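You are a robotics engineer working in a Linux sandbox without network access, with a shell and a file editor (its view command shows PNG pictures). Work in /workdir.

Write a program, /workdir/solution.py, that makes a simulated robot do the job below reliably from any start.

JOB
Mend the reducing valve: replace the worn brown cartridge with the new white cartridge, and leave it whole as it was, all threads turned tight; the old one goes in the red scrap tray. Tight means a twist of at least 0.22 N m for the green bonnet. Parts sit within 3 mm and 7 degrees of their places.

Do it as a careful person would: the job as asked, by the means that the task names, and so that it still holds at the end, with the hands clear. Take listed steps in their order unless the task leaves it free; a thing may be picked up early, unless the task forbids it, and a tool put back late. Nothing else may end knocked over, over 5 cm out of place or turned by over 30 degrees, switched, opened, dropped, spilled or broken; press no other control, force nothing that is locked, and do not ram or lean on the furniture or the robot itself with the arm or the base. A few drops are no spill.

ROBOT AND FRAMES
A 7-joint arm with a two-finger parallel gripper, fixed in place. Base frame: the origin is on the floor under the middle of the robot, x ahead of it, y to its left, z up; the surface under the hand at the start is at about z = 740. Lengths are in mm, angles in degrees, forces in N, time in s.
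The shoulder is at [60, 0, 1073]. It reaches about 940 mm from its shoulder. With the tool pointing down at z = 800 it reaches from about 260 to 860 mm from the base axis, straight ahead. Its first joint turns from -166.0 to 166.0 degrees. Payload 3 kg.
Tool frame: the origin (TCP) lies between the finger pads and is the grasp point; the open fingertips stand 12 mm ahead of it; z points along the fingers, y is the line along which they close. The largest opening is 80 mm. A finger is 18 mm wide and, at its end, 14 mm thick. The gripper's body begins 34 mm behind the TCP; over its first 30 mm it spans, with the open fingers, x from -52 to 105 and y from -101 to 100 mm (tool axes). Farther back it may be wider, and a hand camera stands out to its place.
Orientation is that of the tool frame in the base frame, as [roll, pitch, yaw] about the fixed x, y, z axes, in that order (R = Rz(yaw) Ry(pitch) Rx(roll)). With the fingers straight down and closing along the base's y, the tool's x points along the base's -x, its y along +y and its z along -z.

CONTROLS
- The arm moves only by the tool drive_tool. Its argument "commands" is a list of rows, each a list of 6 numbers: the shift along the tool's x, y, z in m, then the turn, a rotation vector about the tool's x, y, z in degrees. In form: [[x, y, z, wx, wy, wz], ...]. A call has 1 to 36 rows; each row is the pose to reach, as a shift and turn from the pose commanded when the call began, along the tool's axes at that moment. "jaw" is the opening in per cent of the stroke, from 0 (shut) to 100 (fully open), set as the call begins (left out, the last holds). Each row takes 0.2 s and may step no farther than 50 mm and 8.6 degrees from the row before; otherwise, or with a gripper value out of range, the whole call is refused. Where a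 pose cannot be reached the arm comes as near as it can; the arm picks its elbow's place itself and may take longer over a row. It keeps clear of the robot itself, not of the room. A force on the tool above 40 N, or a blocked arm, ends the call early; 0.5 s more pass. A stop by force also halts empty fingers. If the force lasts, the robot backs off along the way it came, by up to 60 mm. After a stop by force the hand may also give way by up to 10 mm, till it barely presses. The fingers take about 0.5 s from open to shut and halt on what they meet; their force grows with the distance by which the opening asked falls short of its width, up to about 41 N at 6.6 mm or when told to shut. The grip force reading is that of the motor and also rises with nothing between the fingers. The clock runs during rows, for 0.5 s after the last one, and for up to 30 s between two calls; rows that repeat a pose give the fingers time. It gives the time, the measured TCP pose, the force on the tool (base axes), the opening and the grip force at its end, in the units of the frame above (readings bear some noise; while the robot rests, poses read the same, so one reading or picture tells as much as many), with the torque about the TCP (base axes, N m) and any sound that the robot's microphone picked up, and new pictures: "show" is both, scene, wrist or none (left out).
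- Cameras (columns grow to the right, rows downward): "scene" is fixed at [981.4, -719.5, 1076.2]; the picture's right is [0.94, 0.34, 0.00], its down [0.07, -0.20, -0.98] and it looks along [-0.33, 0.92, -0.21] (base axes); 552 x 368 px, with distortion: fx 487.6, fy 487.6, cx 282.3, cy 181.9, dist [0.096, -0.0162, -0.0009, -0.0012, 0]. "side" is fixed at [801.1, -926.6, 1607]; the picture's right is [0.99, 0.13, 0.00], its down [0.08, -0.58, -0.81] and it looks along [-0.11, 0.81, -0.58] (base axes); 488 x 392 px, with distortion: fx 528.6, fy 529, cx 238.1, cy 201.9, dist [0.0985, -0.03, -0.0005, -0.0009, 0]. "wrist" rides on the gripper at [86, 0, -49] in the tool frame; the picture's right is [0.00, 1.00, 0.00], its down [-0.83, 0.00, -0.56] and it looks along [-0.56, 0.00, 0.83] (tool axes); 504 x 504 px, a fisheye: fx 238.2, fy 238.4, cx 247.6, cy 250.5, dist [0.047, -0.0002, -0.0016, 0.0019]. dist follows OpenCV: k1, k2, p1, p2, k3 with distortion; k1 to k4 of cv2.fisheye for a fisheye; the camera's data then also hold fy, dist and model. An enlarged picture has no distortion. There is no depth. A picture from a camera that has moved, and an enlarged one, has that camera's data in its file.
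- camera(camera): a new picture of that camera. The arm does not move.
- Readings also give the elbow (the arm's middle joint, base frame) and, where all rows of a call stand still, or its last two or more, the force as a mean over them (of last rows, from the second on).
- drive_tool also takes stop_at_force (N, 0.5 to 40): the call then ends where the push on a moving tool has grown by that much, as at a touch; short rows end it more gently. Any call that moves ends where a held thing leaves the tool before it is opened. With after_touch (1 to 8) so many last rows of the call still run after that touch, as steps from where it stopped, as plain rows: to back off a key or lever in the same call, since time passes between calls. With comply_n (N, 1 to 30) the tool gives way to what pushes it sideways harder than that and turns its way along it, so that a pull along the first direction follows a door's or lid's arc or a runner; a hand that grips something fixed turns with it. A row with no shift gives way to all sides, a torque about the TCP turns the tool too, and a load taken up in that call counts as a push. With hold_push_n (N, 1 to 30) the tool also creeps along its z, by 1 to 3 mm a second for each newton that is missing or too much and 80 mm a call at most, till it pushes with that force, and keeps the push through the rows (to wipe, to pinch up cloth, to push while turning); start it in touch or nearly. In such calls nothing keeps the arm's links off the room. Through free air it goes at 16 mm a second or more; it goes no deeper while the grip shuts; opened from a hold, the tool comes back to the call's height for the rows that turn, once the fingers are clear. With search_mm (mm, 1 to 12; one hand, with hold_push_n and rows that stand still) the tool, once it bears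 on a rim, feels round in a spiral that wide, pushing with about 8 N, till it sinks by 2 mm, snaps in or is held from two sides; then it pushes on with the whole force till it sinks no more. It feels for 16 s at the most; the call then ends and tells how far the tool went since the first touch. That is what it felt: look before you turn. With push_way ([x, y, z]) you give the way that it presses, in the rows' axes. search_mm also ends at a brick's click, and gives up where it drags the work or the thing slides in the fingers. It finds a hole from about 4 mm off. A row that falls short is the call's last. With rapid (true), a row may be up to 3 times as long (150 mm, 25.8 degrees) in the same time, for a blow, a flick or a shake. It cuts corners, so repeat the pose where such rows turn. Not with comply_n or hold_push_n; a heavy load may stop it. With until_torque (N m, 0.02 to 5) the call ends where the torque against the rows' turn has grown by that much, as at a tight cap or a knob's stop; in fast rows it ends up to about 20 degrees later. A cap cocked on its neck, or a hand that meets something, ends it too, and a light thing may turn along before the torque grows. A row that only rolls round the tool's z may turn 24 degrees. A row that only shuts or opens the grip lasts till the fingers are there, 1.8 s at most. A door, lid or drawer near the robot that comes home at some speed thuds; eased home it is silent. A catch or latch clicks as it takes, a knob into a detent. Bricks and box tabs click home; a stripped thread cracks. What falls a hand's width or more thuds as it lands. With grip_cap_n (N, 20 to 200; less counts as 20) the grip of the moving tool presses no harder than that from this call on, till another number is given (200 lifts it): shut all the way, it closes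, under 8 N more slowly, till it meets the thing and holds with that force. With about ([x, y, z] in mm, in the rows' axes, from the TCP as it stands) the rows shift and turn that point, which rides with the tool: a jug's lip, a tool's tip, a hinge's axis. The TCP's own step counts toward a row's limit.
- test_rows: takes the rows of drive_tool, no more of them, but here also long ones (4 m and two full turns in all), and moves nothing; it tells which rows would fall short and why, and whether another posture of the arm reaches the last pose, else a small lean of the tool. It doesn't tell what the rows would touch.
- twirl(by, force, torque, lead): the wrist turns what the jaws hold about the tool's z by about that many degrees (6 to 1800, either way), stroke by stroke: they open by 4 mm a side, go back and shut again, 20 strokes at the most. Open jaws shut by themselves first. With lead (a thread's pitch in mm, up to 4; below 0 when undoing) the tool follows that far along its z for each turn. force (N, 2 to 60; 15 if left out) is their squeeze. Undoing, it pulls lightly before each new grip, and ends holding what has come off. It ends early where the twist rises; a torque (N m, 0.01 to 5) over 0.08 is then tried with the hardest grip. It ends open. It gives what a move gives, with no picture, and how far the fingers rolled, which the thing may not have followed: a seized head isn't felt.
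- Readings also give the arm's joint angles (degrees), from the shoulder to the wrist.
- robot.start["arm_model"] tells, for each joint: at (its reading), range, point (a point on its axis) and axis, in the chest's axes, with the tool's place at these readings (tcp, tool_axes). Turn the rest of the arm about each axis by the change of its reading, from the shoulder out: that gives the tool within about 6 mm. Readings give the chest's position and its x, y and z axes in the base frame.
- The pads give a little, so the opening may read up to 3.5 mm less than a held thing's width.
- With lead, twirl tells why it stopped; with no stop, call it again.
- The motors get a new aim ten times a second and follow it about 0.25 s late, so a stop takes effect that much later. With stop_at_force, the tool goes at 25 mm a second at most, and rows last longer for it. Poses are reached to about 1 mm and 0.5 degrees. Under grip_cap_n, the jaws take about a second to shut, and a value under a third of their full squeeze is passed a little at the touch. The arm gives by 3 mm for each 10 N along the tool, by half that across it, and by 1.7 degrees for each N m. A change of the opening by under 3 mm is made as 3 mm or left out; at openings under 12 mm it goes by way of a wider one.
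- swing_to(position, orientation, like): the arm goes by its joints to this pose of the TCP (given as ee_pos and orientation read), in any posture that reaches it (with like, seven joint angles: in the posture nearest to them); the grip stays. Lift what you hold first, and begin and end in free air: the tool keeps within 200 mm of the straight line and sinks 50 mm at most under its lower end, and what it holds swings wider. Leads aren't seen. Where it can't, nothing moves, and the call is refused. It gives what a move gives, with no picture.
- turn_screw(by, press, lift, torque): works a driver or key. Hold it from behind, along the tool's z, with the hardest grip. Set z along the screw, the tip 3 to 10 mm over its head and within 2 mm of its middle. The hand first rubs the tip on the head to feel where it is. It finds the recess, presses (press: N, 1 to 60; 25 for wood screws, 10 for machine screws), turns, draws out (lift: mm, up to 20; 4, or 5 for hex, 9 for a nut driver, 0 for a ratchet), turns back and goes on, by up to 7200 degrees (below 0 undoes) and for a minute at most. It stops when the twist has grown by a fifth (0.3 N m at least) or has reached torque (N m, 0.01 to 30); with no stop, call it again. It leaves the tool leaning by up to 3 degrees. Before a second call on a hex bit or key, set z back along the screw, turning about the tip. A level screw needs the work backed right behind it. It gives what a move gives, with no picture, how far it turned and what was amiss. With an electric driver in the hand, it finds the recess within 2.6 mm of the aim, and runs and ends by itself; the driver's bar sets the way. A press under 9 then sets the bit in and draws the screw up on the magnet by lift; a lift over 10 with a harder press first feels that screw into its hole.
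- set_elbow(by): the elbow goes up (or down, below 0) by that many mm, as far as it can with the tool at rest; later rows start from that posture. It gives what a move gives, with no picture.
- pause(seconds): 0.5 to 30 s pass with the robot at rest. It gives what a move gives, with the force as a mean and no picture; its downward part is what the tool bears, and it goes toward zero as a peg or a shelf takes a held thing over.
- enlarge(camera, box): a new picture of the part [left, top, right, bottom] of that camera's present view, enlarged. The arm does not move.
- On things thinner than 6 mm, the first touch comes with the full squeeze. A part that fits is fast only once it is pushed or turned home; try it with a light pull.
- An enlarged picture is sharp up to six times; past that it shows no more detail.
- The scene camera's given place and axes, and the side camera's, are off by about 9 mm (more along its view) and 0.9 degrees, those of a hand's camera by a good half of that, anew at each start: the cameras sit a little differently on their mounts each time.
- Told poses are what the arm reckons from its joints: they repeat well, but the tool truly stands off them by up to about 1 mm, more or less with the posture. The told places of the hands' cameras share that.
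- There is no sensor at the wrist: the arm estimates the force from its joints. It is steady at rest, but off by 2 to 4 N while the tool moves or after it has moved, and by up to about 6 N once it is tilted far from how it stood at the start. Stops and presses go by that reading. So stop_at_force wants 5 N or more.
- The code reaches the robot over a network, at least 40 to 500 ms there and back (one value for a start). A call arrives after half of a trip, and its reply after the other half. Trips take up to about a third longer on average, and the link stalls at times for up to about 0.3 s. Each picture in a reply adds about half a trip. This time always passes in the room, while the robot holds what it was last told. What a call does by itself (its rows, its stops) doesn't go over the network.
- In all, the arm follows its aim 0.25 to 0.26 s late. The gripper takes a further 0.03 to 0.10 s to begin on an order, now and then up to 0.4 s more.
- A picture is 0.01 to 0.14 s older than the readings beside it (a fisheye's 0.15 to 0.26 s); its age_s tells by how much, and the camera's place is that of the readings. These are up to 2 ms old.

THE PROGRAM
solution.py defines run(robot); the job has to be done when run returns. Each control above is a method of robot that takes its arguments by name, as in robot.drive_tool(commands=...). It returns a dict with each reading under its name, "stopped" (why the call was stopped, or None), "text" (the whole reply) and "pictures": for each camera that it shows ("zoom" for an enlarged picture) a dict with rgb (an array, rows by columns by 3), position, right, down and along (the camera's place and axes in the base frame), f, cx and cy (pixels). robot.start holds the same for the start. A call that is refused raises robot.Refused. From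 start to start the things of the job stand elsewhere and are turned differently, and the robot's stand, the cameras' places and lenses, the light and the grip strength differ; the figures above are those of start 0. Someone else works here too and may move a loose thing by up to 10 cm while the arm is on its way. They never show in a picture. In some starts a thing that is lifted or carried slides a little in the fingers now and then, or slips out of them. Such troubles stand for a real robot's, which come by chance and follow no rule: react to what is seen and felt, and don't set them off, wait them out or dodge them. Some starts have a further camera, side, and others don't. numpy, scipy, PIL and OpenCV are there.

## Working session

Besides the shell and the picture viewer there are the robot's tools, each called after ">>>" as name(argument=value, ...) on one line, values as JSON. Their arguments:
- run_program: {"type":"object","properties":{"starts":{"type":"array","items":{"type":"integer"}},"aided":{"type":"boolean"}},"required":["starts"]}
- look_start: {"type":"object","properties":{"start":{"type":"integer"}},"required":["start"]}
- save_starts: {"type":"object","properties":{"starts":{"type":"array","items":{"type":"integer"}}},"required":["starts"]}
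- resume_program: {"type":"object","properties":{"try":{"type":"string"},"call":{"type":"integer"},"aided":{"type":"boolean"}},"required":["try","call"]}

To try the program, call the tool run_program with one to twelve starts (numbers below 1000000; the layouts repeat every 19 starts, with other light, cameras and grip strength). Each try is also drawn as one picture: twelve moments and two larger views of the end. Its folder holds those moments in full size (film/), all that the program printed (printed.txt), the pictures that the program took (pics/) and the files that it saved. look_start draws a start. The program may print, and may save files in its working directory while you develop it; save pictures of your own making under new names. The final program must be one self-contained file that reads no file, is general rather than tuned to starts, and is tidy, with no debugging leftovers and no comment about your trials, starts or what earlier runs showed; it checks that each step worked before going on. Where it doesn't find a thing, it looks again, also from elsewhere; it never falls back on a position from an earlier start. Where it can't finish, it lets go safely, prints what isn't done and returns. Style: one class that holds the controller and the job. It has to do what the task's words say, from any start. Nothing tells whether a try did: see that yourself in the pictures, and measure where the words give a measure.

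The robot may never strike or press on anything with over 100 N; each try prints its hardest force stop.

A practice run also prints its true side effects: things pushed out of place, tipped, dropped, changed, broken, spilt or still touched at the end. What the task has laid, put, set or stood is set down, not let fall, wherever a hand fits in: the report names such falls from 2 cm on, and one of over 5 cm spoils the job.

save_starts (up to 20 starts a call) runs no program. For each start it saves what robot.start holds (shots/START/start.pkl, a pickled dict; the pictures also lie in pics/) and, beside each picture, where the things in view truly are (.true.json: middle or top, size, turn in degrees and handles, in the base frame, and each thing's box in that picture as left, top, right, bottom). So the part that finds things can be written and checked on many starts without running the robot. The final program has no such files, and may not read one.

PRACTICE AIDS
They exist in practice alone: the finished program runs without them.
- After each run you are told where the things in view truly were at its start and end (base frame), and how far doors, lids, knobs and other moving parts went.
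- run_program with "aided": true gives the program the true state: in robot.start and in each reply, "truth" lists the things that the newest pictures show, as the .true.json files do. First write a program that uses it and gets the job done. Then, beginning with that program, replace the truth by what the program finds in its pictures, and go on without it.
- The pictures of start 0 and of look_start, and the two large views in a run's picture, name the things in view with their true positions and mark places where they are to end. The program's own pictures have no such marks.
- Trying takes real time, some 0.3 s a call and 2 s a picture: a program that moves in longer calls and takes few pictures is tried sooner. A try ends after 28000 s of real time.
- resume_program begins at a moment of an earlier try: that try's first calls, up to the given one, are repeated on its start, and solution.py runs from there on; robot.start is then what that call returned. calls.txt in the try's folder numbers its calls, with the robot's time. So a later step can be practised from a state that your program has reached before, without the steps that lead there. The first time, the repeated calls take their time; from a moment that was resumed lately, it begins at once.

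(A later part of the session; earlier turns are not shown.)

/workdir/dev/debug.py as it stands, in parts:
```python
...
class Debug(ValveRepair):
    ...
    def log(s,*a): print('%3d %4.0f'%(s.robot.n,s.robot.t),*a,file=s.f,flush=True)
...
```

```bash
cd /workdir; cat > dev/lg.sh <<'E'
#!/bin/bash
# compact log: dev/lg.sh RUN [from-call] [to-call] [width]
awk -v a=${2:-0} -v b=${3:-99999} '($1+0)>=a && ($1+0)<=b' /workdir/runs/$1/log.txt | grep -v '^ *File\|^ *[~^]\+\|^    [a-z]' | sed -E "s/ q \[.*//; s/\{'stop_at_force': ([0-9.]+)\}/touch\1/; s/in row ([0-9]+): the force on the tool changed.*; t?/r\1/; s/ +/ /g; s/\[\]//" | cut -c1-${4:-190}
E
chmod +x dev/lg.sh; for s in 2 4 5 6; do echo == $s; dev/lg.sh 018_start$s | grep -B5 -m1 '!! in'; grep 'END' runs/018_start$s/log.txt; done; for s in 0 1 2 4 5 6; do echo == $s; dev/lg.sh 018_start$s | grep ' hold\|!!\|mount\|END' | cut -c1-100; done
```

```text
== 2
139 295 PUT_ON new
139 295 PICK new
141 300 locate new 1 [900.4 -24.1 749.1] shift [-0.3 -0.4 0. ] score 0.72 true [900. -25. 749.] tilt 0 ERR [0.4 0.9 0.1]
145 307 grip new True 12.7 44.4 F [-1.0, -1.0, 0.5] off [ 0. -0.1 -0. ]
146 309 drive {} 7 [900.2, -23.6, 822.2] [-179.8, 23.6, 178.4] F [-0.3, 0.4, -0.3] M [-0.11, 0.03, -0.11] gap 0.0 34.0 in row 7: the held thing left the tool; the commanded pose is now t 
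146 309 !! in pick LookupError the new cartridge left the fingers
150  315 END real 321 cpu 10
== 4
290 577 PICK knob
292 581 locate knob 1 [670.4 293.9 748.9] shift [ 0.4 -1.1 -0. ] score 0.86 true [670. 295. 749.] tilt 0 ERR [ 0.4 -1.1 -0.1]
296 587 grip knob True 32.9 32.1 F [0.0, -1.9, -0.2] off [-0.4 1.5 0.2]
297 590 SEAT knob
298 592 drive {} 21 [589.7, 298.5, 951.9] [179.9, 0.1, 1.2] F [0.5, -1.8, 0.1] M [0.09, 0.15, -0.03] gap 0.0 24.8 in row 12: the held thing left the tool; the commanded pose is now ['heard: 
298 592 !! in seat LookupError the setting knob left the fingers
301  595 END real 701 cpu 14
== 5
 98 225 drive touch7.0 13 [729.9, 69.3, 762.7] [-179.9, 0.0, -143.9] F [-0.9, -1.7, 0.6] M [0.02, 0.19, 0.13] gap 32.2 28.5 r12 
100 229 TAKE_OFF spring
102 232 locate body 1 [733.5 240.6 749.2] shift [-0.2 -0.4 0. ] score 0.66 true [734. 242. 749.] tilt 0 ERR [-0.5 -1.4 0.2]
105 238 grip spring True 23.0 28.3 F [0.5, -2.1, -0.4] off [ 0.3 -0.5 -0.3]
106 241 drive {} 14 [734.0, 240.0, 887.3] [-180.0, -0.2, -115.5] F [1.5, -1.6, -1.3] M [0.27, 0.34, 0.0] gap 0.0 22.4 in row 14: the held thing left the tool; the commanded pose is now 
106 241 !! in take_off LookupError the spring left the fingers
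109  244 END real 265 cpu 9
== 6
 33 72 TAKE_OFF scale
 35 75 locate body 1 [644. 431.8 749.4] shift [0.2 0.6 0. ] score 0.67 true [644. 431. 749.] tilt 0 ERR [0. 0.8 0.4]
 39 83 grip scale True 45.5 38.9 F [1.9, 0.7, 0.2] off [-0.2 -0.7 0.1]
 41 88 SET_DOWN [475. 370.] 71.71911922739059
 42 92 drive {} 15 [474.9, 369.4, 807.4] [-180.0, 0.1, -108.4] F [1.2, -0.9, -0.3] M [-0.04, 0.1, 0.28] gap 0.0 30.3 in row 15: the held thing left the tool; the commanded pose is now 
 42 92 !! in set_down LookupError the scale ring left the fingers
 45   95 END real 79 cpu 7
== 0
 15 21 mount [ 6. 6.9 6. 0.2 1. -0.3] score 0.58 true [762. 157. 749.] tilt 0 ERR [ 0.3 -0.6 0. ]
 30 56 hold knob [ 0. 13.5 0. ] -> [-0.7 13. 0.2] score 0.67 gap 33.0 true [700. 24. 794.] tilt 0 ER
 44 81 hold scale [ 0. 13.6 0. ] -> [-0.3 11.9 0.7] score 0.62 gap 45.7 true [625. 85. 794.] tilt 0 
 85 172 hold bonnet [ 0. 67.4 0. ] -> [ 0.8 67.2 -1. ] score 0.53 gap 42.6 true [773. -22. 793.] til
 98 195 hold cup [ 0. 13.3 0. ] -> [-0.2 12.5 0.5] score 0.64 gap 31.9 true [550. 144. 793.] tilt 0 
112 219 hold spring [ 0. 29.8 0. ] -> [-0. 26.8 -0. ] score 0.54 gap 24.6 true [656. -6. 794.] tilt 
126 245 hold slip [ 0. 14. 0.] -> [ 1.8 12.7 0.3] score 0.55 gap 43.7 true [ 788. -125. 794.] tilt 0
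140 271 hold worn [ 0. 48.3 0. ] -> [ 0.9 47.4 -0.7] score 0.65 gap 12.8 true [546. 301. 794.] tilt 
153 297 hold new [ 0. 48. 30.2] -> [-2.8 46.7 29.7] score 0.70 gap 12.8 true [492. 175. 794.] tilt 1
167 319 hold new [ 0. 47.5 0. ] -> [-0.6 46.8 -0.4] score 0.73 gap 12.8 true [763. 156. 843.] tilt 1
187 355 hold slip [ 0. 13.5 0. ] -> [ 0.7 12.3 0.6] score 0.58 gap 43.6 true [763. 155. 870.] tilt 0
207 386 hold spring [ 0. 29.7 0. ] -> [ 0. 29.4 0. ] score 0.53 gap 24.6 true [763. 154. 871.] tilt 
227 419 hold cup [ 0. 13.5 0. ] -> [-0.5 12.8 0.4] score 0.67 gap 31.8 true [765. 155. 886.] tilt 0 
234 427 hold cup [-0.5 12.8 0.4] -> [-0.5 12.7 0.7] score 0.67 gap 31.9 true [764. 154. 885.] tilt 0
242 436 hold cup [-0.5 12.7 0.7] -> [-0.6 12.6 2. ] score 0.65 gap 31.9 true [764. 155. 885.] tilt 1
250 445 hold cup [-0.6 12.6 2. ] -> [-0.6 12.6 2.7] score 0.66 gap 31.8 true [764. 154. 886.] tilt 1
270 476 hold bonnet [ 0. 67.5 0. ] -> [-0.6 67. -0.1] score 0.44 gap 42.6 true [765. 154. 901.] tilt
277 493 !! MOVED reducing valve body [762.0, 157.0, 788.0] -39.0 [763.0, 159.0, 788.0] -40.0
302 552 drive {'until_torque': 0.3} 36 [760.1, 159.3, 884.8] [179.7, -0.3, -175.6] F [1.0, 0.6, -2.1
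326 585 hold scale [ 0. 13. 0.] -> [ 0.6 11.7 0.6] score 0.62 gap 45.6 true [765. 158. 929.] tilt 0 
333 595 hold scale [ 0.6 11.7 0.6] -> [ 0.7 11.7 1. ] score 0.64 gap 45.6 true [765. 159. 927.] tilt
341 606 hold scale [ 0.7 11.7 1. ] -> [ 0.6 11.7 1. ] score 0.63 gap 45.6 true [765. 159. 927.] tilt
348 616 hold scale [ 0.6 11.7 1. ] -> [ 0.6 11.7 1.6] score 0.63 gap 45.6 true [764. 159. 928.] tilt
351 623 !! in seat RuntimeError the scale ring does not go onto the valve
351 623 !! in put_on RuntimeError the scale ring does not go onto the valve
354 625 END real 765 cpu 16
== 1
 15 24 mount [-0.9 7.1 9.2 0.3 0.2 0.2] score 0.64 true [755. 218. 749.] tilt 0 ERR [-0.5 -0.1 0. ]
 30 59 hold knob [ 0. 13.8 0. ] -> [-0.6 13.5 0.1] score 0.52 gap 33.0 true [610. 220. 794.] tilt 0 
 43 85 hold scale [ 0. 13.2 0. ] -> [-0.2 12.2 0.3] score 0.49 gap 45.5 true [580. 280. 794.] tilt 0
 83 174 hold bonnet [ 0. 67.7 0. ] -> [-0.3 67.3 0.6] score 0.39 gap 43.7 true [399. 415. 794.] tilt
 97 199 hold cup [ 0. 12.7 0. ] -> [-0.3 12.9 -0.2] score 0.48 gap 31.9 true [640. 130. 794.] tilt 0
111 224 hold spring [ 0. 29.8 0. ] -> [-0. 29. -0.] score 0.41 gap 24.6 true [760. 40. 793.] tilt 0 
125 250 hold slip [ 0. 13. 0.] -> [-0. 12.5 0.4] score 0.45 gap 43.5 true [490. 295. 794.] tilt 0 ER
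138 275 hold worn [ 0. 48.4 0. ] -> [-0.5 50.2 -0.7] score 0.53 gap 13.0 true [554. 428. 792.] tilt 
153 301 hold new [ 0. 47.1 0. ] -> [-0.6 47.3 0.1] score 0.57 gap 13.0 true [753. 218. 843.] tilt 0 
172 335 hold slip [ 0. 12.9 0. ] -> [-0.7 12.3 -0. ] score 0.46 gap 43.5 true [754. 218. 870.] tilt 
191 366 hold spring [ 0. 30. 0.] -> [-0. 29.2 -0. ] score 0.45 gap 24.6 true [754. 217. 871.] tilt 0
210 397 hold cup [ 0. 13.8 0. ] -> [-0.8 13.4 -0.3] score 0.52 gap 32.1 true [755. 217. 886.] tilt 1
229 429 hold bonnet [ 0. 68.9 0. ] -> [-1.4 68.8 0.6] score 0.34 gap 43.5 true [754. 217. 901.] tilt
260 507 drive {'until_torque': 0.3} 36 [753.6, 218.6, 884.5] [-179.9, 0.0, -170.8] F [1.1, 0.5, -0.5
281 538 hold scale [ 0. 13.4 0. ] -> [-2.2 14. -0.7] score 0.53 gap 45.5 true [755. 217. 929.] tilt 
289 550 hold scale [-2.2 14. -0.7] -> [-2.7 18.2 -0.1] score 0.32 gap 45.4 true [754. 216. 923.] til
308 581 hold knob [ 0. 14.1 0. ] -> [ 0.1 13.5 0.4] score 0.59 gap 33.0 true [755. 218. 929.] tilt 0
317 597 END real 679 cpu 15
== 2
 14 23 mount [ 2.7 -0.2 3.1 -0.2 0.5 -0.2] score 0.60 true [657. 166. 749.] tilt 0 ERR [0.2 0.6 0. ]
 29 60 hold knob [ 0. 14. 0.] -> [ 0.6 14.2 0.3] score 0.50 gap 33.0 true [759. -5. 794.] tilt 0 ERR
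 42 87 hold scale [ 0. 13.6 0. ] -> [-0.5 13.8 -0.7] score 0.47 gap 45.8 true [489. 219. 794.] tilt 
 82 180 hold bonnet [ 0. 67.5 0. ] -> [-0.7 67.9 0.3] score 0.37 gap 42.6 true [775. 220. 794.] tilt
 95 206 hold cup [ 0. 13. 0.] -> [-1. 13.6 -0.2] score 0.45 gap 31.9 true [805. 40. 794.] tilt 0 ERR
109 234 hold spring [ 0. 29.4 0. ] -> [-0. 30.3 0. ] score 0.40 gap 24.2 true [549. 144. 794.] tilt 
122 261 hold slip [ 0. 13.7 0. ] -> [ 0.4 13.2 0.2] score 0.44 gap 43.9 true [805. -81. 794.] tilt 0
135 287 hold worn [ 0. 48. 0.] -> [-0.1 48.5 -0.2] score 0.48 gap 12.8 true [507. 377. 793.] tilt 0 
146 309 !! in pick LookupError the new cartridge left the fingers
147 312 !! in overview LookupError the new cartridge left the fingers
147 312 !! in find LookupError the new cartridge left the fingers
147 312 !! in put_on LookupError the new cartridge left the fingers
150 315 END real 321 cpu 10
== 4
 14 22 mount [ -1.6 -1.6 -10.3 0.6 0.3 0. ] score 0.58 true [526. 252. 749.] tilt 0 ERR [-0.5 -0.8 0
 28 58 hold knob [ 0. 13.4 0. ] -> [-0.4 13.5 0.1] score 0.49 gap 32.9 true [669. 294. 793.] tilt 0 
 41 86 hold scale [ 0. 13.7 0. ] -> [-0.6 13. 0.2] score 0.44 gap 45.3 true [715. 221. 794.] tilt 0 
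 81 180 hold bonnet [ 0. 68.1 0. ] -> [ 0. 68.5 0.5] score 0.31 gap 44.0 true [609. 354. 794.] tilt 
 95 206 hold cup [ 0. 13.5 0. ] -> [-1. 14.8 -0.1] score 0.46 gap 31.9 true [655. 100. 793.] tilt 0 
109 233 hold spring [ 0. 30.6 0. ] -> [-0. 29.9 0. ] score 0.31 gap 23.6 true [731. 130. 794.] tilt 
123 260 hold slip [ 0. 14.1 0. ] -> [-0.6 13.8 -0.1] score 0.42 gap 43.4 true [326. 342. 796.] tilt 
137 286 hold worn [ 0. 47. 0.] -> [-1.6 47. -0.8] score 0.44 gap 13.0 true [391. 472. 793.] tilt 0 E
151 313 hold new [ 0. 46. 0.] -> [-1.5 46.8 0.2] score 0.57 gap 13.0 true [527. 252. 842.] tilt 1 ER
171 347 hold slip [ 0. 13.6 0. ] -> [-1.2 13.9 -0.2] score 0.44 gap 43.4 true [527. 252. 870.] tilt 
191 382 hold spring [ 0. 29. 0.] -> [-0. 29.3 -0. ] score 0.45 gap 24.2 true [526. 250. 871.] tilt 0
211 417 hold cup [ 0. 13.6 0. ] -> [-0.3 14.4 -0.7] score 0.42 gap 31.9 true [527. 251. 886.] tilt 0
231 452 hold bonnet [ 0. 67.8 0. ] -> [-0.7 68.4 0.4] score 0.33 gap 44.0 true [528. 251. 901.] tilt
263 534 drive {'until_torque': 0.3} 36 [524.5, 251.8, 882.5] [-179.9, -0.2, -170.7] F [-1.7, -0.9, -
282 563 hold scale [ 0. 13. 0.] -> [-0.3 12.6 0.3] score 0.44 gap 45.3 true [526. 251. 929.] tilt 0 
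298 592 !! in seat LookupError the setting knob left the fingers
298 592 !! in put_on LookupError the setting knob left the fingers
301 595 END real 701 cpu 14
== 5
 15 26 mount [-0.4 2.2 11.8 0.2 0.3 -0.2] score 0.59 true [734. 242. 749.] tilt 0 ERR [-0.4 -0.8 0. 
 29 64 hold knob [ 0. 13.8 0. ] -> [-0.3 13.8 0.1] score 0.48 gap 33.4 true [805. 55. 794.] tilt 0 E
 43 96 hold scale [ 0. 13.6 0. ] -> [-1. 13.1 -0.4] score 0.52 gap 46.1 true [550. 280. 794.] tilt 0
 83 192 hold bonnet [ 0. 67.9 0. ] -> [ 0.5 67.4 0. ] score 0.28 gap 42.7 true [430. 414. 794.] tilt
 96 220 hold cup [ 0. 13.6 0. ] -> [-0.8 13.8 0.1] score 0.49 gap 32.2 true [731. 70. 794.] tilt 0 E
106 241 !! in take_off LookupError the spring left the fingers
109 244 END real 265 cpu 9
== 6
 15 26 mount [ 2.6 1. -4.3 0.4 0.1 -0.2] score 0.62 true [644. 431. 749.] tilt 0 ERR [-0.2 0.2 0. ]
 29 63 hold knob [ 0. 13.8 0. ] -> [-0.3 13.2 0.2] score 0.66 gap 32.9 true [566. 309. 794.] tilt 0 
 42 92 !! in set_down LookupError the scale ring left the fingers
 42 92 !! in take_off LookupError the scale ring left the fingers
 45 95 END real 79 cpu 7
```

```bash
cd /workdir; dev/lg.sh 018_start0 0 30 150 | head -8; dev/lg.sh 018_start0 160 350 170| grep -v 'grip bonnet\|PICK\|SEAT\|PUT_ON\|INSPECT\|stroke'; echo; dev/lg.sh 018_start1 255 300 170 | grep -v 'PICK\|SEAT\|PUT_ON\|INSPECT'
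```

```text
 0 0 OVERVIEW 530 (45, 20, -5)
 15 21 mount [ 6. 6.9 6. 0.2 1. -0.3] score 0.58 true [762. 157. 749.] tilt 0 ERR [ 0.3 -0.6 0. ]
 17 29 drive touch7.0 16 [762.8, 155.6, 935.4] [-180.0, 0.1, -122.5] F [1.4, 1.0, 2.3] M [-0.27, 0.19, -0.07] gap 0.0 29.1 r11 
 18 30 calibrated True floor 749.4
 18 30 FIND new
 20 38 locate new 1 [ 912.3 -136.9 749.4] shift [ 4.8 -6.9 0. ] score 0.80 true [ 911. -138. 749.] tilt 0 ERR [1.3 1.1 0.4]
 20 38 TAKE_OFF knob
 22 42 locate body 1 [762.8 156.1 749.4] shift [ 0.5 -0.3 -0. ] score 0.66 true [762. 157. 749.] tilt 0 ERR [ 0.8 -0.9 0.4]
162 312 grip new True 12.8 40.5 F [0.0, 1.2, 1.0] off [-0.4 -0.6 -0.5]
165 318 locate body 1 [762.5 156.2 749.4] shift [-1.4 -0.4 0. ] score 0.73 true [762. 156. 749.] tilt 0 ERR [0.5 0.2 0.4]
167 319 hold new [ 0. 47.5 0. ] -> [-0.6 46.8 -0.4] score 0.73 gap 12.8 true [763. 156. 843.] tilt 1 ERR [ 0.9 -0.1 1.4]
176 335 locate new 2 [763.8 156.3 803.2] shift [ 0.4 -0.1 -0.2] score 0.70 true [763. 157. 803.] tilt 1 ERR [ 0.8 -0.7 0.2]
178 341 locate slip 1 [ 791. -125.9 749.4] shift [ 1. -0.9 0. ] score 0.60 true [ 790. -126. 749.] tilt 0 ERR [1. 0.1 0.4]
182 347 grip slip True 43.6 41.4 F [-0.7, 0.5, 0.6] off [-0.6 -0.4 -0. ]
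185 354 locate body 1 [764.2 156.2 749.4] shift [ 0.8 -0.3 0. ] score 0.65 true [762. 157. 749.] tilt 0 ERR [ 2.2 -0.8 0.4]
187 355 hold slip [ 0. 13.5 0. ] -> [ 0.7 12.3 0.6] score 0.58 gap 43.6 true [763. 155. 870.] tilt 0 ERR [-0. -1.2 2. ]
190 362 drive touch7 19 [764.0, 157.4, 843.9] [179.9, 0.8, -122.3] F [-0.5, 1.8, 0.7] M [-0.24, 0.06, -0.04] gap 43.6 40.9 r18 
196 369 locate slip 2 [764.2 156.3 830.7] shift [ 0.5 -0. 0.3] score 0.65 true [764. 157. 830.] tilt 1 ERR [ 0.2 -0.7 0.7]
198 373 locate spring 1 [656.6 -5.5 749.4] shift [ 1.6 -0.5 -0. ] score 0.67 true [656. -6. 749.] tilt 0 ERR [0.6 0.5 0.4]
202 379 grip spring True 24.6 40.5 F [-0.1, 1.9, 1.7] off [-0.4 -0.3 -0.3]
205 384 locate body 1 [763.9 156. 749.4] shift [ 0.2 -0.3 0. ] score 0.56 true [762. 157. 749.] tilt 0 ERR [ 1.9 -1. 0.4]
207 386 hold spring [ 0. 29.7 0. ] -> [ 0. 29.4 0. ] score 0.53 gap 24.6 true [763. 154. 871.] tilt 0 ERR [0.3 0.5 0.5]
210 392 drive touch7 17 [763.7, 156.3, 865.3] [179.9, 0.1, -122.7] F [0.3, 2.3, 0.2] M [-0.31, -0.12, -0.14] gap 24.6 40.9 r17 
216 400 locate spring 2 [764.1 155.3 834.9] shift [ 0.3 -0.9 -0.5] score 0.59 true [763. 156. 835.] tilt 0 ERR [ 1.1 -0.7 -0.1]
218 405 locate cup 1 [550.7 145. 749.4] shift [0.7 0. 0. ] score 0.75 true [550. 145. 749.] tilt 0 ERR [0.7 0. 0.4]
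222 411 grip cup True 31.8 40.7 F [-0.6, 0.6, 1.0] off [-0.3 0.4 -0. ]
225 417 locate body 1 [765. 155.2 749.4] shift [ 1.2 -1. -0. ] score 0.45 true [762. 157. 749.] tilt 0 ERR [ 3. -1.8 0.4]
227 419 hold cup [ 0. 13.5 0. ] -> [-0.5 12.8 0.4] score 0.67 gap 31.8 true [765. 155. 886.] tilt 0 ERR [-0.2 -0.9 1.1]
229 422 drive touch7 10 [764.3, 154.9, 884.2] [179.9, 0.3, -122.8] F [0.4, 1.4, 1.5] M [-0.23, 0.04, 0.06] gap 31.9 41.4 r6h 
232 425 locate body 1 [764.8 155.5 749.4] shift [-0.2 0.3 0. ] score 0.46 true [762. 157. 749.] tilt 0 ERR [ 2.8 -1.5 0.4]
234 427 hold cup [-0.5 12.8 0.4] -> [-0.5 12.7 0.7] score 0.67 gap 31.9 true [764. 154. 885.] tilt 0 ERR [ 0.4 -0.6 1.3]
237 431 drive touch7 10 [764.9, 155.0, 884.6] [179.8, 1.0, -122.8] F [-0.7, 1.4, 1.6] M [-0.25, -0.04, -0.02] gap 31.9 41.5 r5h 
240 434 locate body 1 [763.8 155.6 749.4] shift [-1.1 0.3 0. ] score 0.48 true [762. 157. 749.] tilt 0 ERR [ 1.8 -1.4 0.4]
242 436 hold cup [-0.5 12.7 0.7] -> [-0.6 12.6 2. ] score 0.65 gap 31.9 true [764. 155. 885.] tilt 1 ERR [ 0.1 -1.1 1.7]
245 440 drive touch7 10 [764.4, 154.8, 883.9] [179.7, 2.1, -122.8] F [0.4, 1.5, 0.2] M [-0.24, 0.05, -0.01] gap 31.9 41.3 r6h 
248 443 locate body 1 [764.4 155.7 749.4] shift [-0.2 0.3 0. ] score 0.46 true [762. 157. 749.] tilt 0 ERR [ 2.4 -1.3 0.4]
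250 445 hold cup [-0.6 12.6 2. ] -> [-0.6 12.6 2.7] score 0.66 gap 31.8 true [764. 154. 886.] tilt 1 ERR [ 0.2 -0.8 1.1]
253 449 drive touch7 10 [764.2, 155.3, 878.9] [-180.0, 2.6, -122.7] F [-0.2, 1.4, 1.3] M [-0.13, 0.12, 0.03] gap 31.8 40.7 r9h 
259 457 locate cup 2 [765.4 155.8 865.6] shift [0.9 0.3 0.2] score 0.77 true [765. 156. 865.] tilt 0 ERR [ 0.4 -0.2 0.6]
261 460 locate bonnet 1 [774.6 -20.9 749.4] shift [-0.4 -0.9 -0. ] score 0.69 true [774. -21. 749.] tilt 0 ERR [0.6 0.1 0.4]
268 474 locate body 1 [765.7 156. 749.4] shift [1.3 0.5 0. ] score 0.58 true [762. 157. 749.] tilt 0 ERR [ 3.7 -1. 0.4]
270 476 hold bonnet [ 0. 67.5 0. ] -> [-0.6 67. -0.1] score 0.44 gap 42.6 true [765. 154. 901.] tilt 0 ERR [0.6 0. 0.9]
273 486 drive touch7 36 [764.4, 155.5, 892.5] [179.7, 0.5, -47.6] F [-1.0, 0.7, -3.4] M [-0.3, 0.09, -0.04] gap 42.5 40.2 r36 
277 493 !! MOVED reducing valve body [762.0, 157.0, 788.0] -39.0 [763.0, 159.0, 788.0] -40.0
277 493 drive {'until_torque': 0.45999999999999996} 12 [761.0, 162.1, 892.0] [-180.0, -0.1, 132.2] F [-8.6, 10.0, -1.0] M [-0.24, -0.28, -0.03] gap 43.4 41.3 
281 502 drive {'until_torque': 0.45999999999999996} 12 [761.1, 162.0, 890.7] [179.6, -0.2, 132.2] F [-14.4, 11.9, 1.8] M [-0.3, -0.42, 0.01] gap 44.0 41.1 
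285 512 drive {'until_torque': 0.45999999999999996} 12 [761.0, 161.4, 889.8] [179.8, -0.3, 132.3] F [-13.8, 8.5, 2.8] M [0.06, -0.08, 0.06] gap 43.1 40.8 
289 521 drive {'until_torque': 0.45999999999999996} 12 [760.9, 161.2, 888.6] [179.8, -0.3, 132.1] F [-16.7, 9.8, 2.0] M [-0.3, -0.1, -0.02] gap 43.9 40.9 
293 530 drive {'until_torque': 0.45999999999999996} 12 [760.4, 161.7, 887.4] [180.0, -0.2, 132.2] F [-18.3, 11.8, 6.1] M [-0.48, 0.11, -0.04] gap 43.6 40.6 
297 539 drive {'until_torque': 0.45999999999999996} 12 [760.7, 161.5, 886.2] [-179.9, -0.4, 132.1] F [-14.1, 8.5, 2.7] M [-0.11, -0.35, -0.11] gap 43.6 40.7 
301 547 drive {'until_torque': 0.45999999999999996} 6 [761.2, 156.0, 885.0] [179.8, 0.2, -117.8] F [-9.3, 2.2, -0.7] M [-0.12, -0.2, -0.05] gap 44.0 41.5 
302 552 drive {'until_torque': 0.3} 36 [760.1, 159.3, 884.8] [179.7, -0.3, -175.6] F [1.0, 0.6, -2.1] M [-0.06, 0.1, -0.24] gap 44.0 41.0 in row 20: the torque grew by th
315 566 locate bonnet 2 [763.9 158.9 816.4] shift [-0.9 3.2 1. ] score 0.60 true [763. 159. 815.] tilt 0 ERR [ 0.9 -0.1 1.4]
317 571 locate scale 1 [626.8 84.6 749.4] shift [ 1.8 -0.4 0. ] score 0.77 true [626. 85. 749.] tilt 0 ERR [ 0.8 -0.4 0.4]
321 577 grip scale True 45.6 40.8 F [-0.2, 0.5, 1.0] off [ 0.7 -1.5 -0.5]
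324 583 locate body 1 [764.4 158.9 749.4] shift [-0.4 3.2 0. ] score 0.66 true [763. 159. 749.] tilt 0 ERR [ 1.4 -0.1 0.4]
326 585 hold scale [ 0. 13. 0.] -> [ 0.6 11.7 0.6] score 0.62 gap 45.6 true [765. 158. 929.] tilt 0 ERR [-0.5 -1.2 0.9]
328 589 drive touch7 17 [764.7, 159.7, 914.2] [179.8, 0.7, -122.0] F [0.1, 0.6, 0.6] M [-0.03, -0.02, -0.16] gap 45.6 41.5 r12 
331 593 locate body 1 [764.4 159.5 749.4] shift [-0. 0.6 0. ] score 0.58 true [763. 159. 749.] tilt 0 ERR [1.4 0.5 0.4]
333 595 hold scale [ 0.6 11.7 0.6] -> [ 0.7 11.7 1. ] score 0.64 gap 45.6 true [765. 159. 927.] tilt 0 ERR [-0.4 -0.9 2. ]
336 600 drive touch7 17 [764.1, 159.5, 913.7] [-180.0, 1.0, -122.0] F [-1.4, 0.6, 1.1] M [-0.03, -0.05, -0.12] gap 45.6 40.9 r11 
339 604 locate body 1 [764.1 158.9 749.4] shift [-0.4 -0.3 -0. ] score 0.70 true [763. 159. 749.] tilt 0 ERR [ 1.1 -0.1 0.4]
341 606 hold scale [ 0.7 11.7 1. ] -> [ 0.6 11.7 1. ] score 0.63 gap 45.6 true [765. 159. 927.] tilt 1 ERR [-0.6 -0.6 2.2]
343 610 drive touch7 17 [765.1, 160.0, 914.3] [-180.0, 1.0, -122.0] F [0.8, 2.5, 0.0] M [-0.26, 0.14, -0.03] gap 45.6 40.8 r13 
346 614 locate body 1 [764.2 158.5 749.4] shift [-0.1 -0.5 -0. ] score 0.70 true [763. 159. 749.] tilt 0 ERR [ 1.2 -0.5 0.4]
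348 616 hold scale [ 0.6 11.7 1. ] -> [ 0.6 11.7 1.6] score 0.63 gap 45.6 true [764. 159. 928.] tilt 0 ERR [-0. -0.9 1.3]
350 620 drive touch7 17 [764.4, 159.6, 914.0] [180.0, 1.7, -122.0] F [-1.8, 2.5, 1.5] M [-0.18, -0.29, -0.01] gap 45.6 41.2 r12 

255 490 drive {'until_torque': 0.45999999999999996} 12 [753.6, 219.1, 885.3] [180.0, 0.0, 137.3] F [-2.6, 3.7, 1.1] M [0.16, -0.07, 0.15] gap 43.8 25.2 
255 490 stroke -210 True F [-2.6, 3.7, 1.1] M [0.16, -0.07, 0.15] off [-0.7 1.9 -0.4]
258 496 grip bonnet True 44.0 24.7 F [0.4, 4.7, 1.3] off [ 0.4 1.3 -0.6]
259 498 drive {'until_torque': 0.45999999999999996} 6 [753.9, 218.2, 884.8] [-179.9, 0.0, -112.9] F [-5.1, 3.1, 0.5] M [-0.08, -0.4, -0.09] gap 44.0 24.9 
259 498 stroke -100 True F [-5.1, 3.1, 0.5] M [-0.08, -0.4, -0.09] off [-0.4 1. -0.3]
260 507 drive {'until_torque': 0.3} 36 [753.6, 218.6, 884.5] [-179.9, 0.0, -170.8] F [1.1, 0.5, -0.5] M [0.13, 0.17, -0.17] gap 44.0 26.0 in row 20: the torque grew by th
260 507 stroke -110 False F [1.1, 0.5, -0.5] M [0.13, 0.17, -0.17] off [0. 0. 0.]
261 508 stroke -2 True F [1.6, -0.2, -0.2] M [0.11, 0.18, 0.25] off [0. 0. 0.]
262 509 stroke -2 True F [1.8, -0.5, -0.7] M [0.09, 0.13, 0.26] off [0. 0. 0.]
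263 510 stroke -2 True F [1.5, -0.5, -0.1] M [0.12, 0.09, 0.31] off [ 0. 0. -0.1]
264 511 stroke -2 True F [1.6, 0.1, 0.0] M [0.11, 0.05, 0.4] off [ 0. 0. -0.1]
270 519 locate bonnet 2 [753.9 217.8 815.4] shift [-0.5 0.6 0.5] score 0.60 true [754. 218. 815.] tilt 0 ERR [-0.1 -0.2 0.4]
272 524 locate scale 1 [579.4 279.5 748.9] shift [-0.6 -0.5 0. ] score 0.78 true [580. 280. 749.] tilt 0 ERR [-0.6 -0.5 -0.1]
276 530 grip scale True 45.5 24.8 F [-1.0, -0.2, 2.2] off [-0.6 -1.5 -0.1]
279 536 locate body 1 [753.9 217.6 748.9] shift [-0.4 0.4 0. ] score 0.64 true [754. 218. 749.] tilt 0 ERR [-0.1 -0.4 -0.1]
281 538 hold scale [ 0. 13.4 0. ] -> [-2.2 14. -0.7] score 0.53 gap 45.5 true [755. 217. 929.] tilt 0 ERR [-0.4 1.8 -1. ]
284 543 drive touch7 17 [753.4, 216.6, 910.9] [180.0, -0.8, -117.0] F [-1.7, 0.8, 0.6] M [0.04, -0.18, 0.12] gap 45.4 25.0 r15 
287 548 locate body 1 [754.1 217.7 748.9] shift [-0. 0.4 0. ] score 0.65 true [754. 218. 749.] tilt 0 ERR [ 0.1 -0.3 -0.1]
289 550 hold scale [-2.2 14. -0.7] -> [-2.7 18.2 -0.1] score 0.32 gap 45.4 true [754. 216. 923.] tilt 12 ERR [-0.6 1.3 1.2]
291 555 drive touch7 17 [753.4, 214.9, 912.5] [-179.9, -0.3, -117.0] F [-1.2, 0.5, 1.5] M [-0.01, -0.24, 0.09] gap 45.4 24.4 r16 
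297 563 locate scale 2 [753.5 217.8 893.8] shift [-0.7 0.4 0.9] score 0.76 true [754. 218. 893.] tilt 0 ERR [-0.5 -0.2 0.8]
299 567 locate knob 1 [609. 219.9 748.9] shift [-1. -0.1 0. ] score 0.77 true [609. 220. 749.] tilt 0 ERR [-0. -0.1 -0.1]
```

```bash
cd /workdir && ls && wc -l src.py dev/*
```

```text
__pycache__
dev
pics
runs
shots
solution.py
src.py
start0
  834 src.py
    2 dev/build.sh
   16 dev/c1.py
    1 dev/cal3.npy
    9 dev/data.py
   77 dev/debug.py
   18 dev/e1.py
    8 dev/e10.py
   21 dev/e11.py
   22 dev/e12.py
   11 dev/e13.py
   33 dev/e2.py
    6 dev/e3.py
   26 dev/e4.py
   36 dev/e5.py
    5 dev/e6.py
   24 dev/e7.py
   16 dev/e8.py
   12 dev/e9.py
   64 dev/explib.py
   86 dev/fitdev.py
    3 dev/lg.sh
   10 dev/m1.py
    8 dev/m2.py
   10 dev/m3.py
   15 dev/mont.py
   36 dev/off.py
    3 dev/pp.sh
   48 dev/s1.py
   17 dev/v1.py
   18 dev/v2.py
   28 dev/v3.py
 1523 total
```

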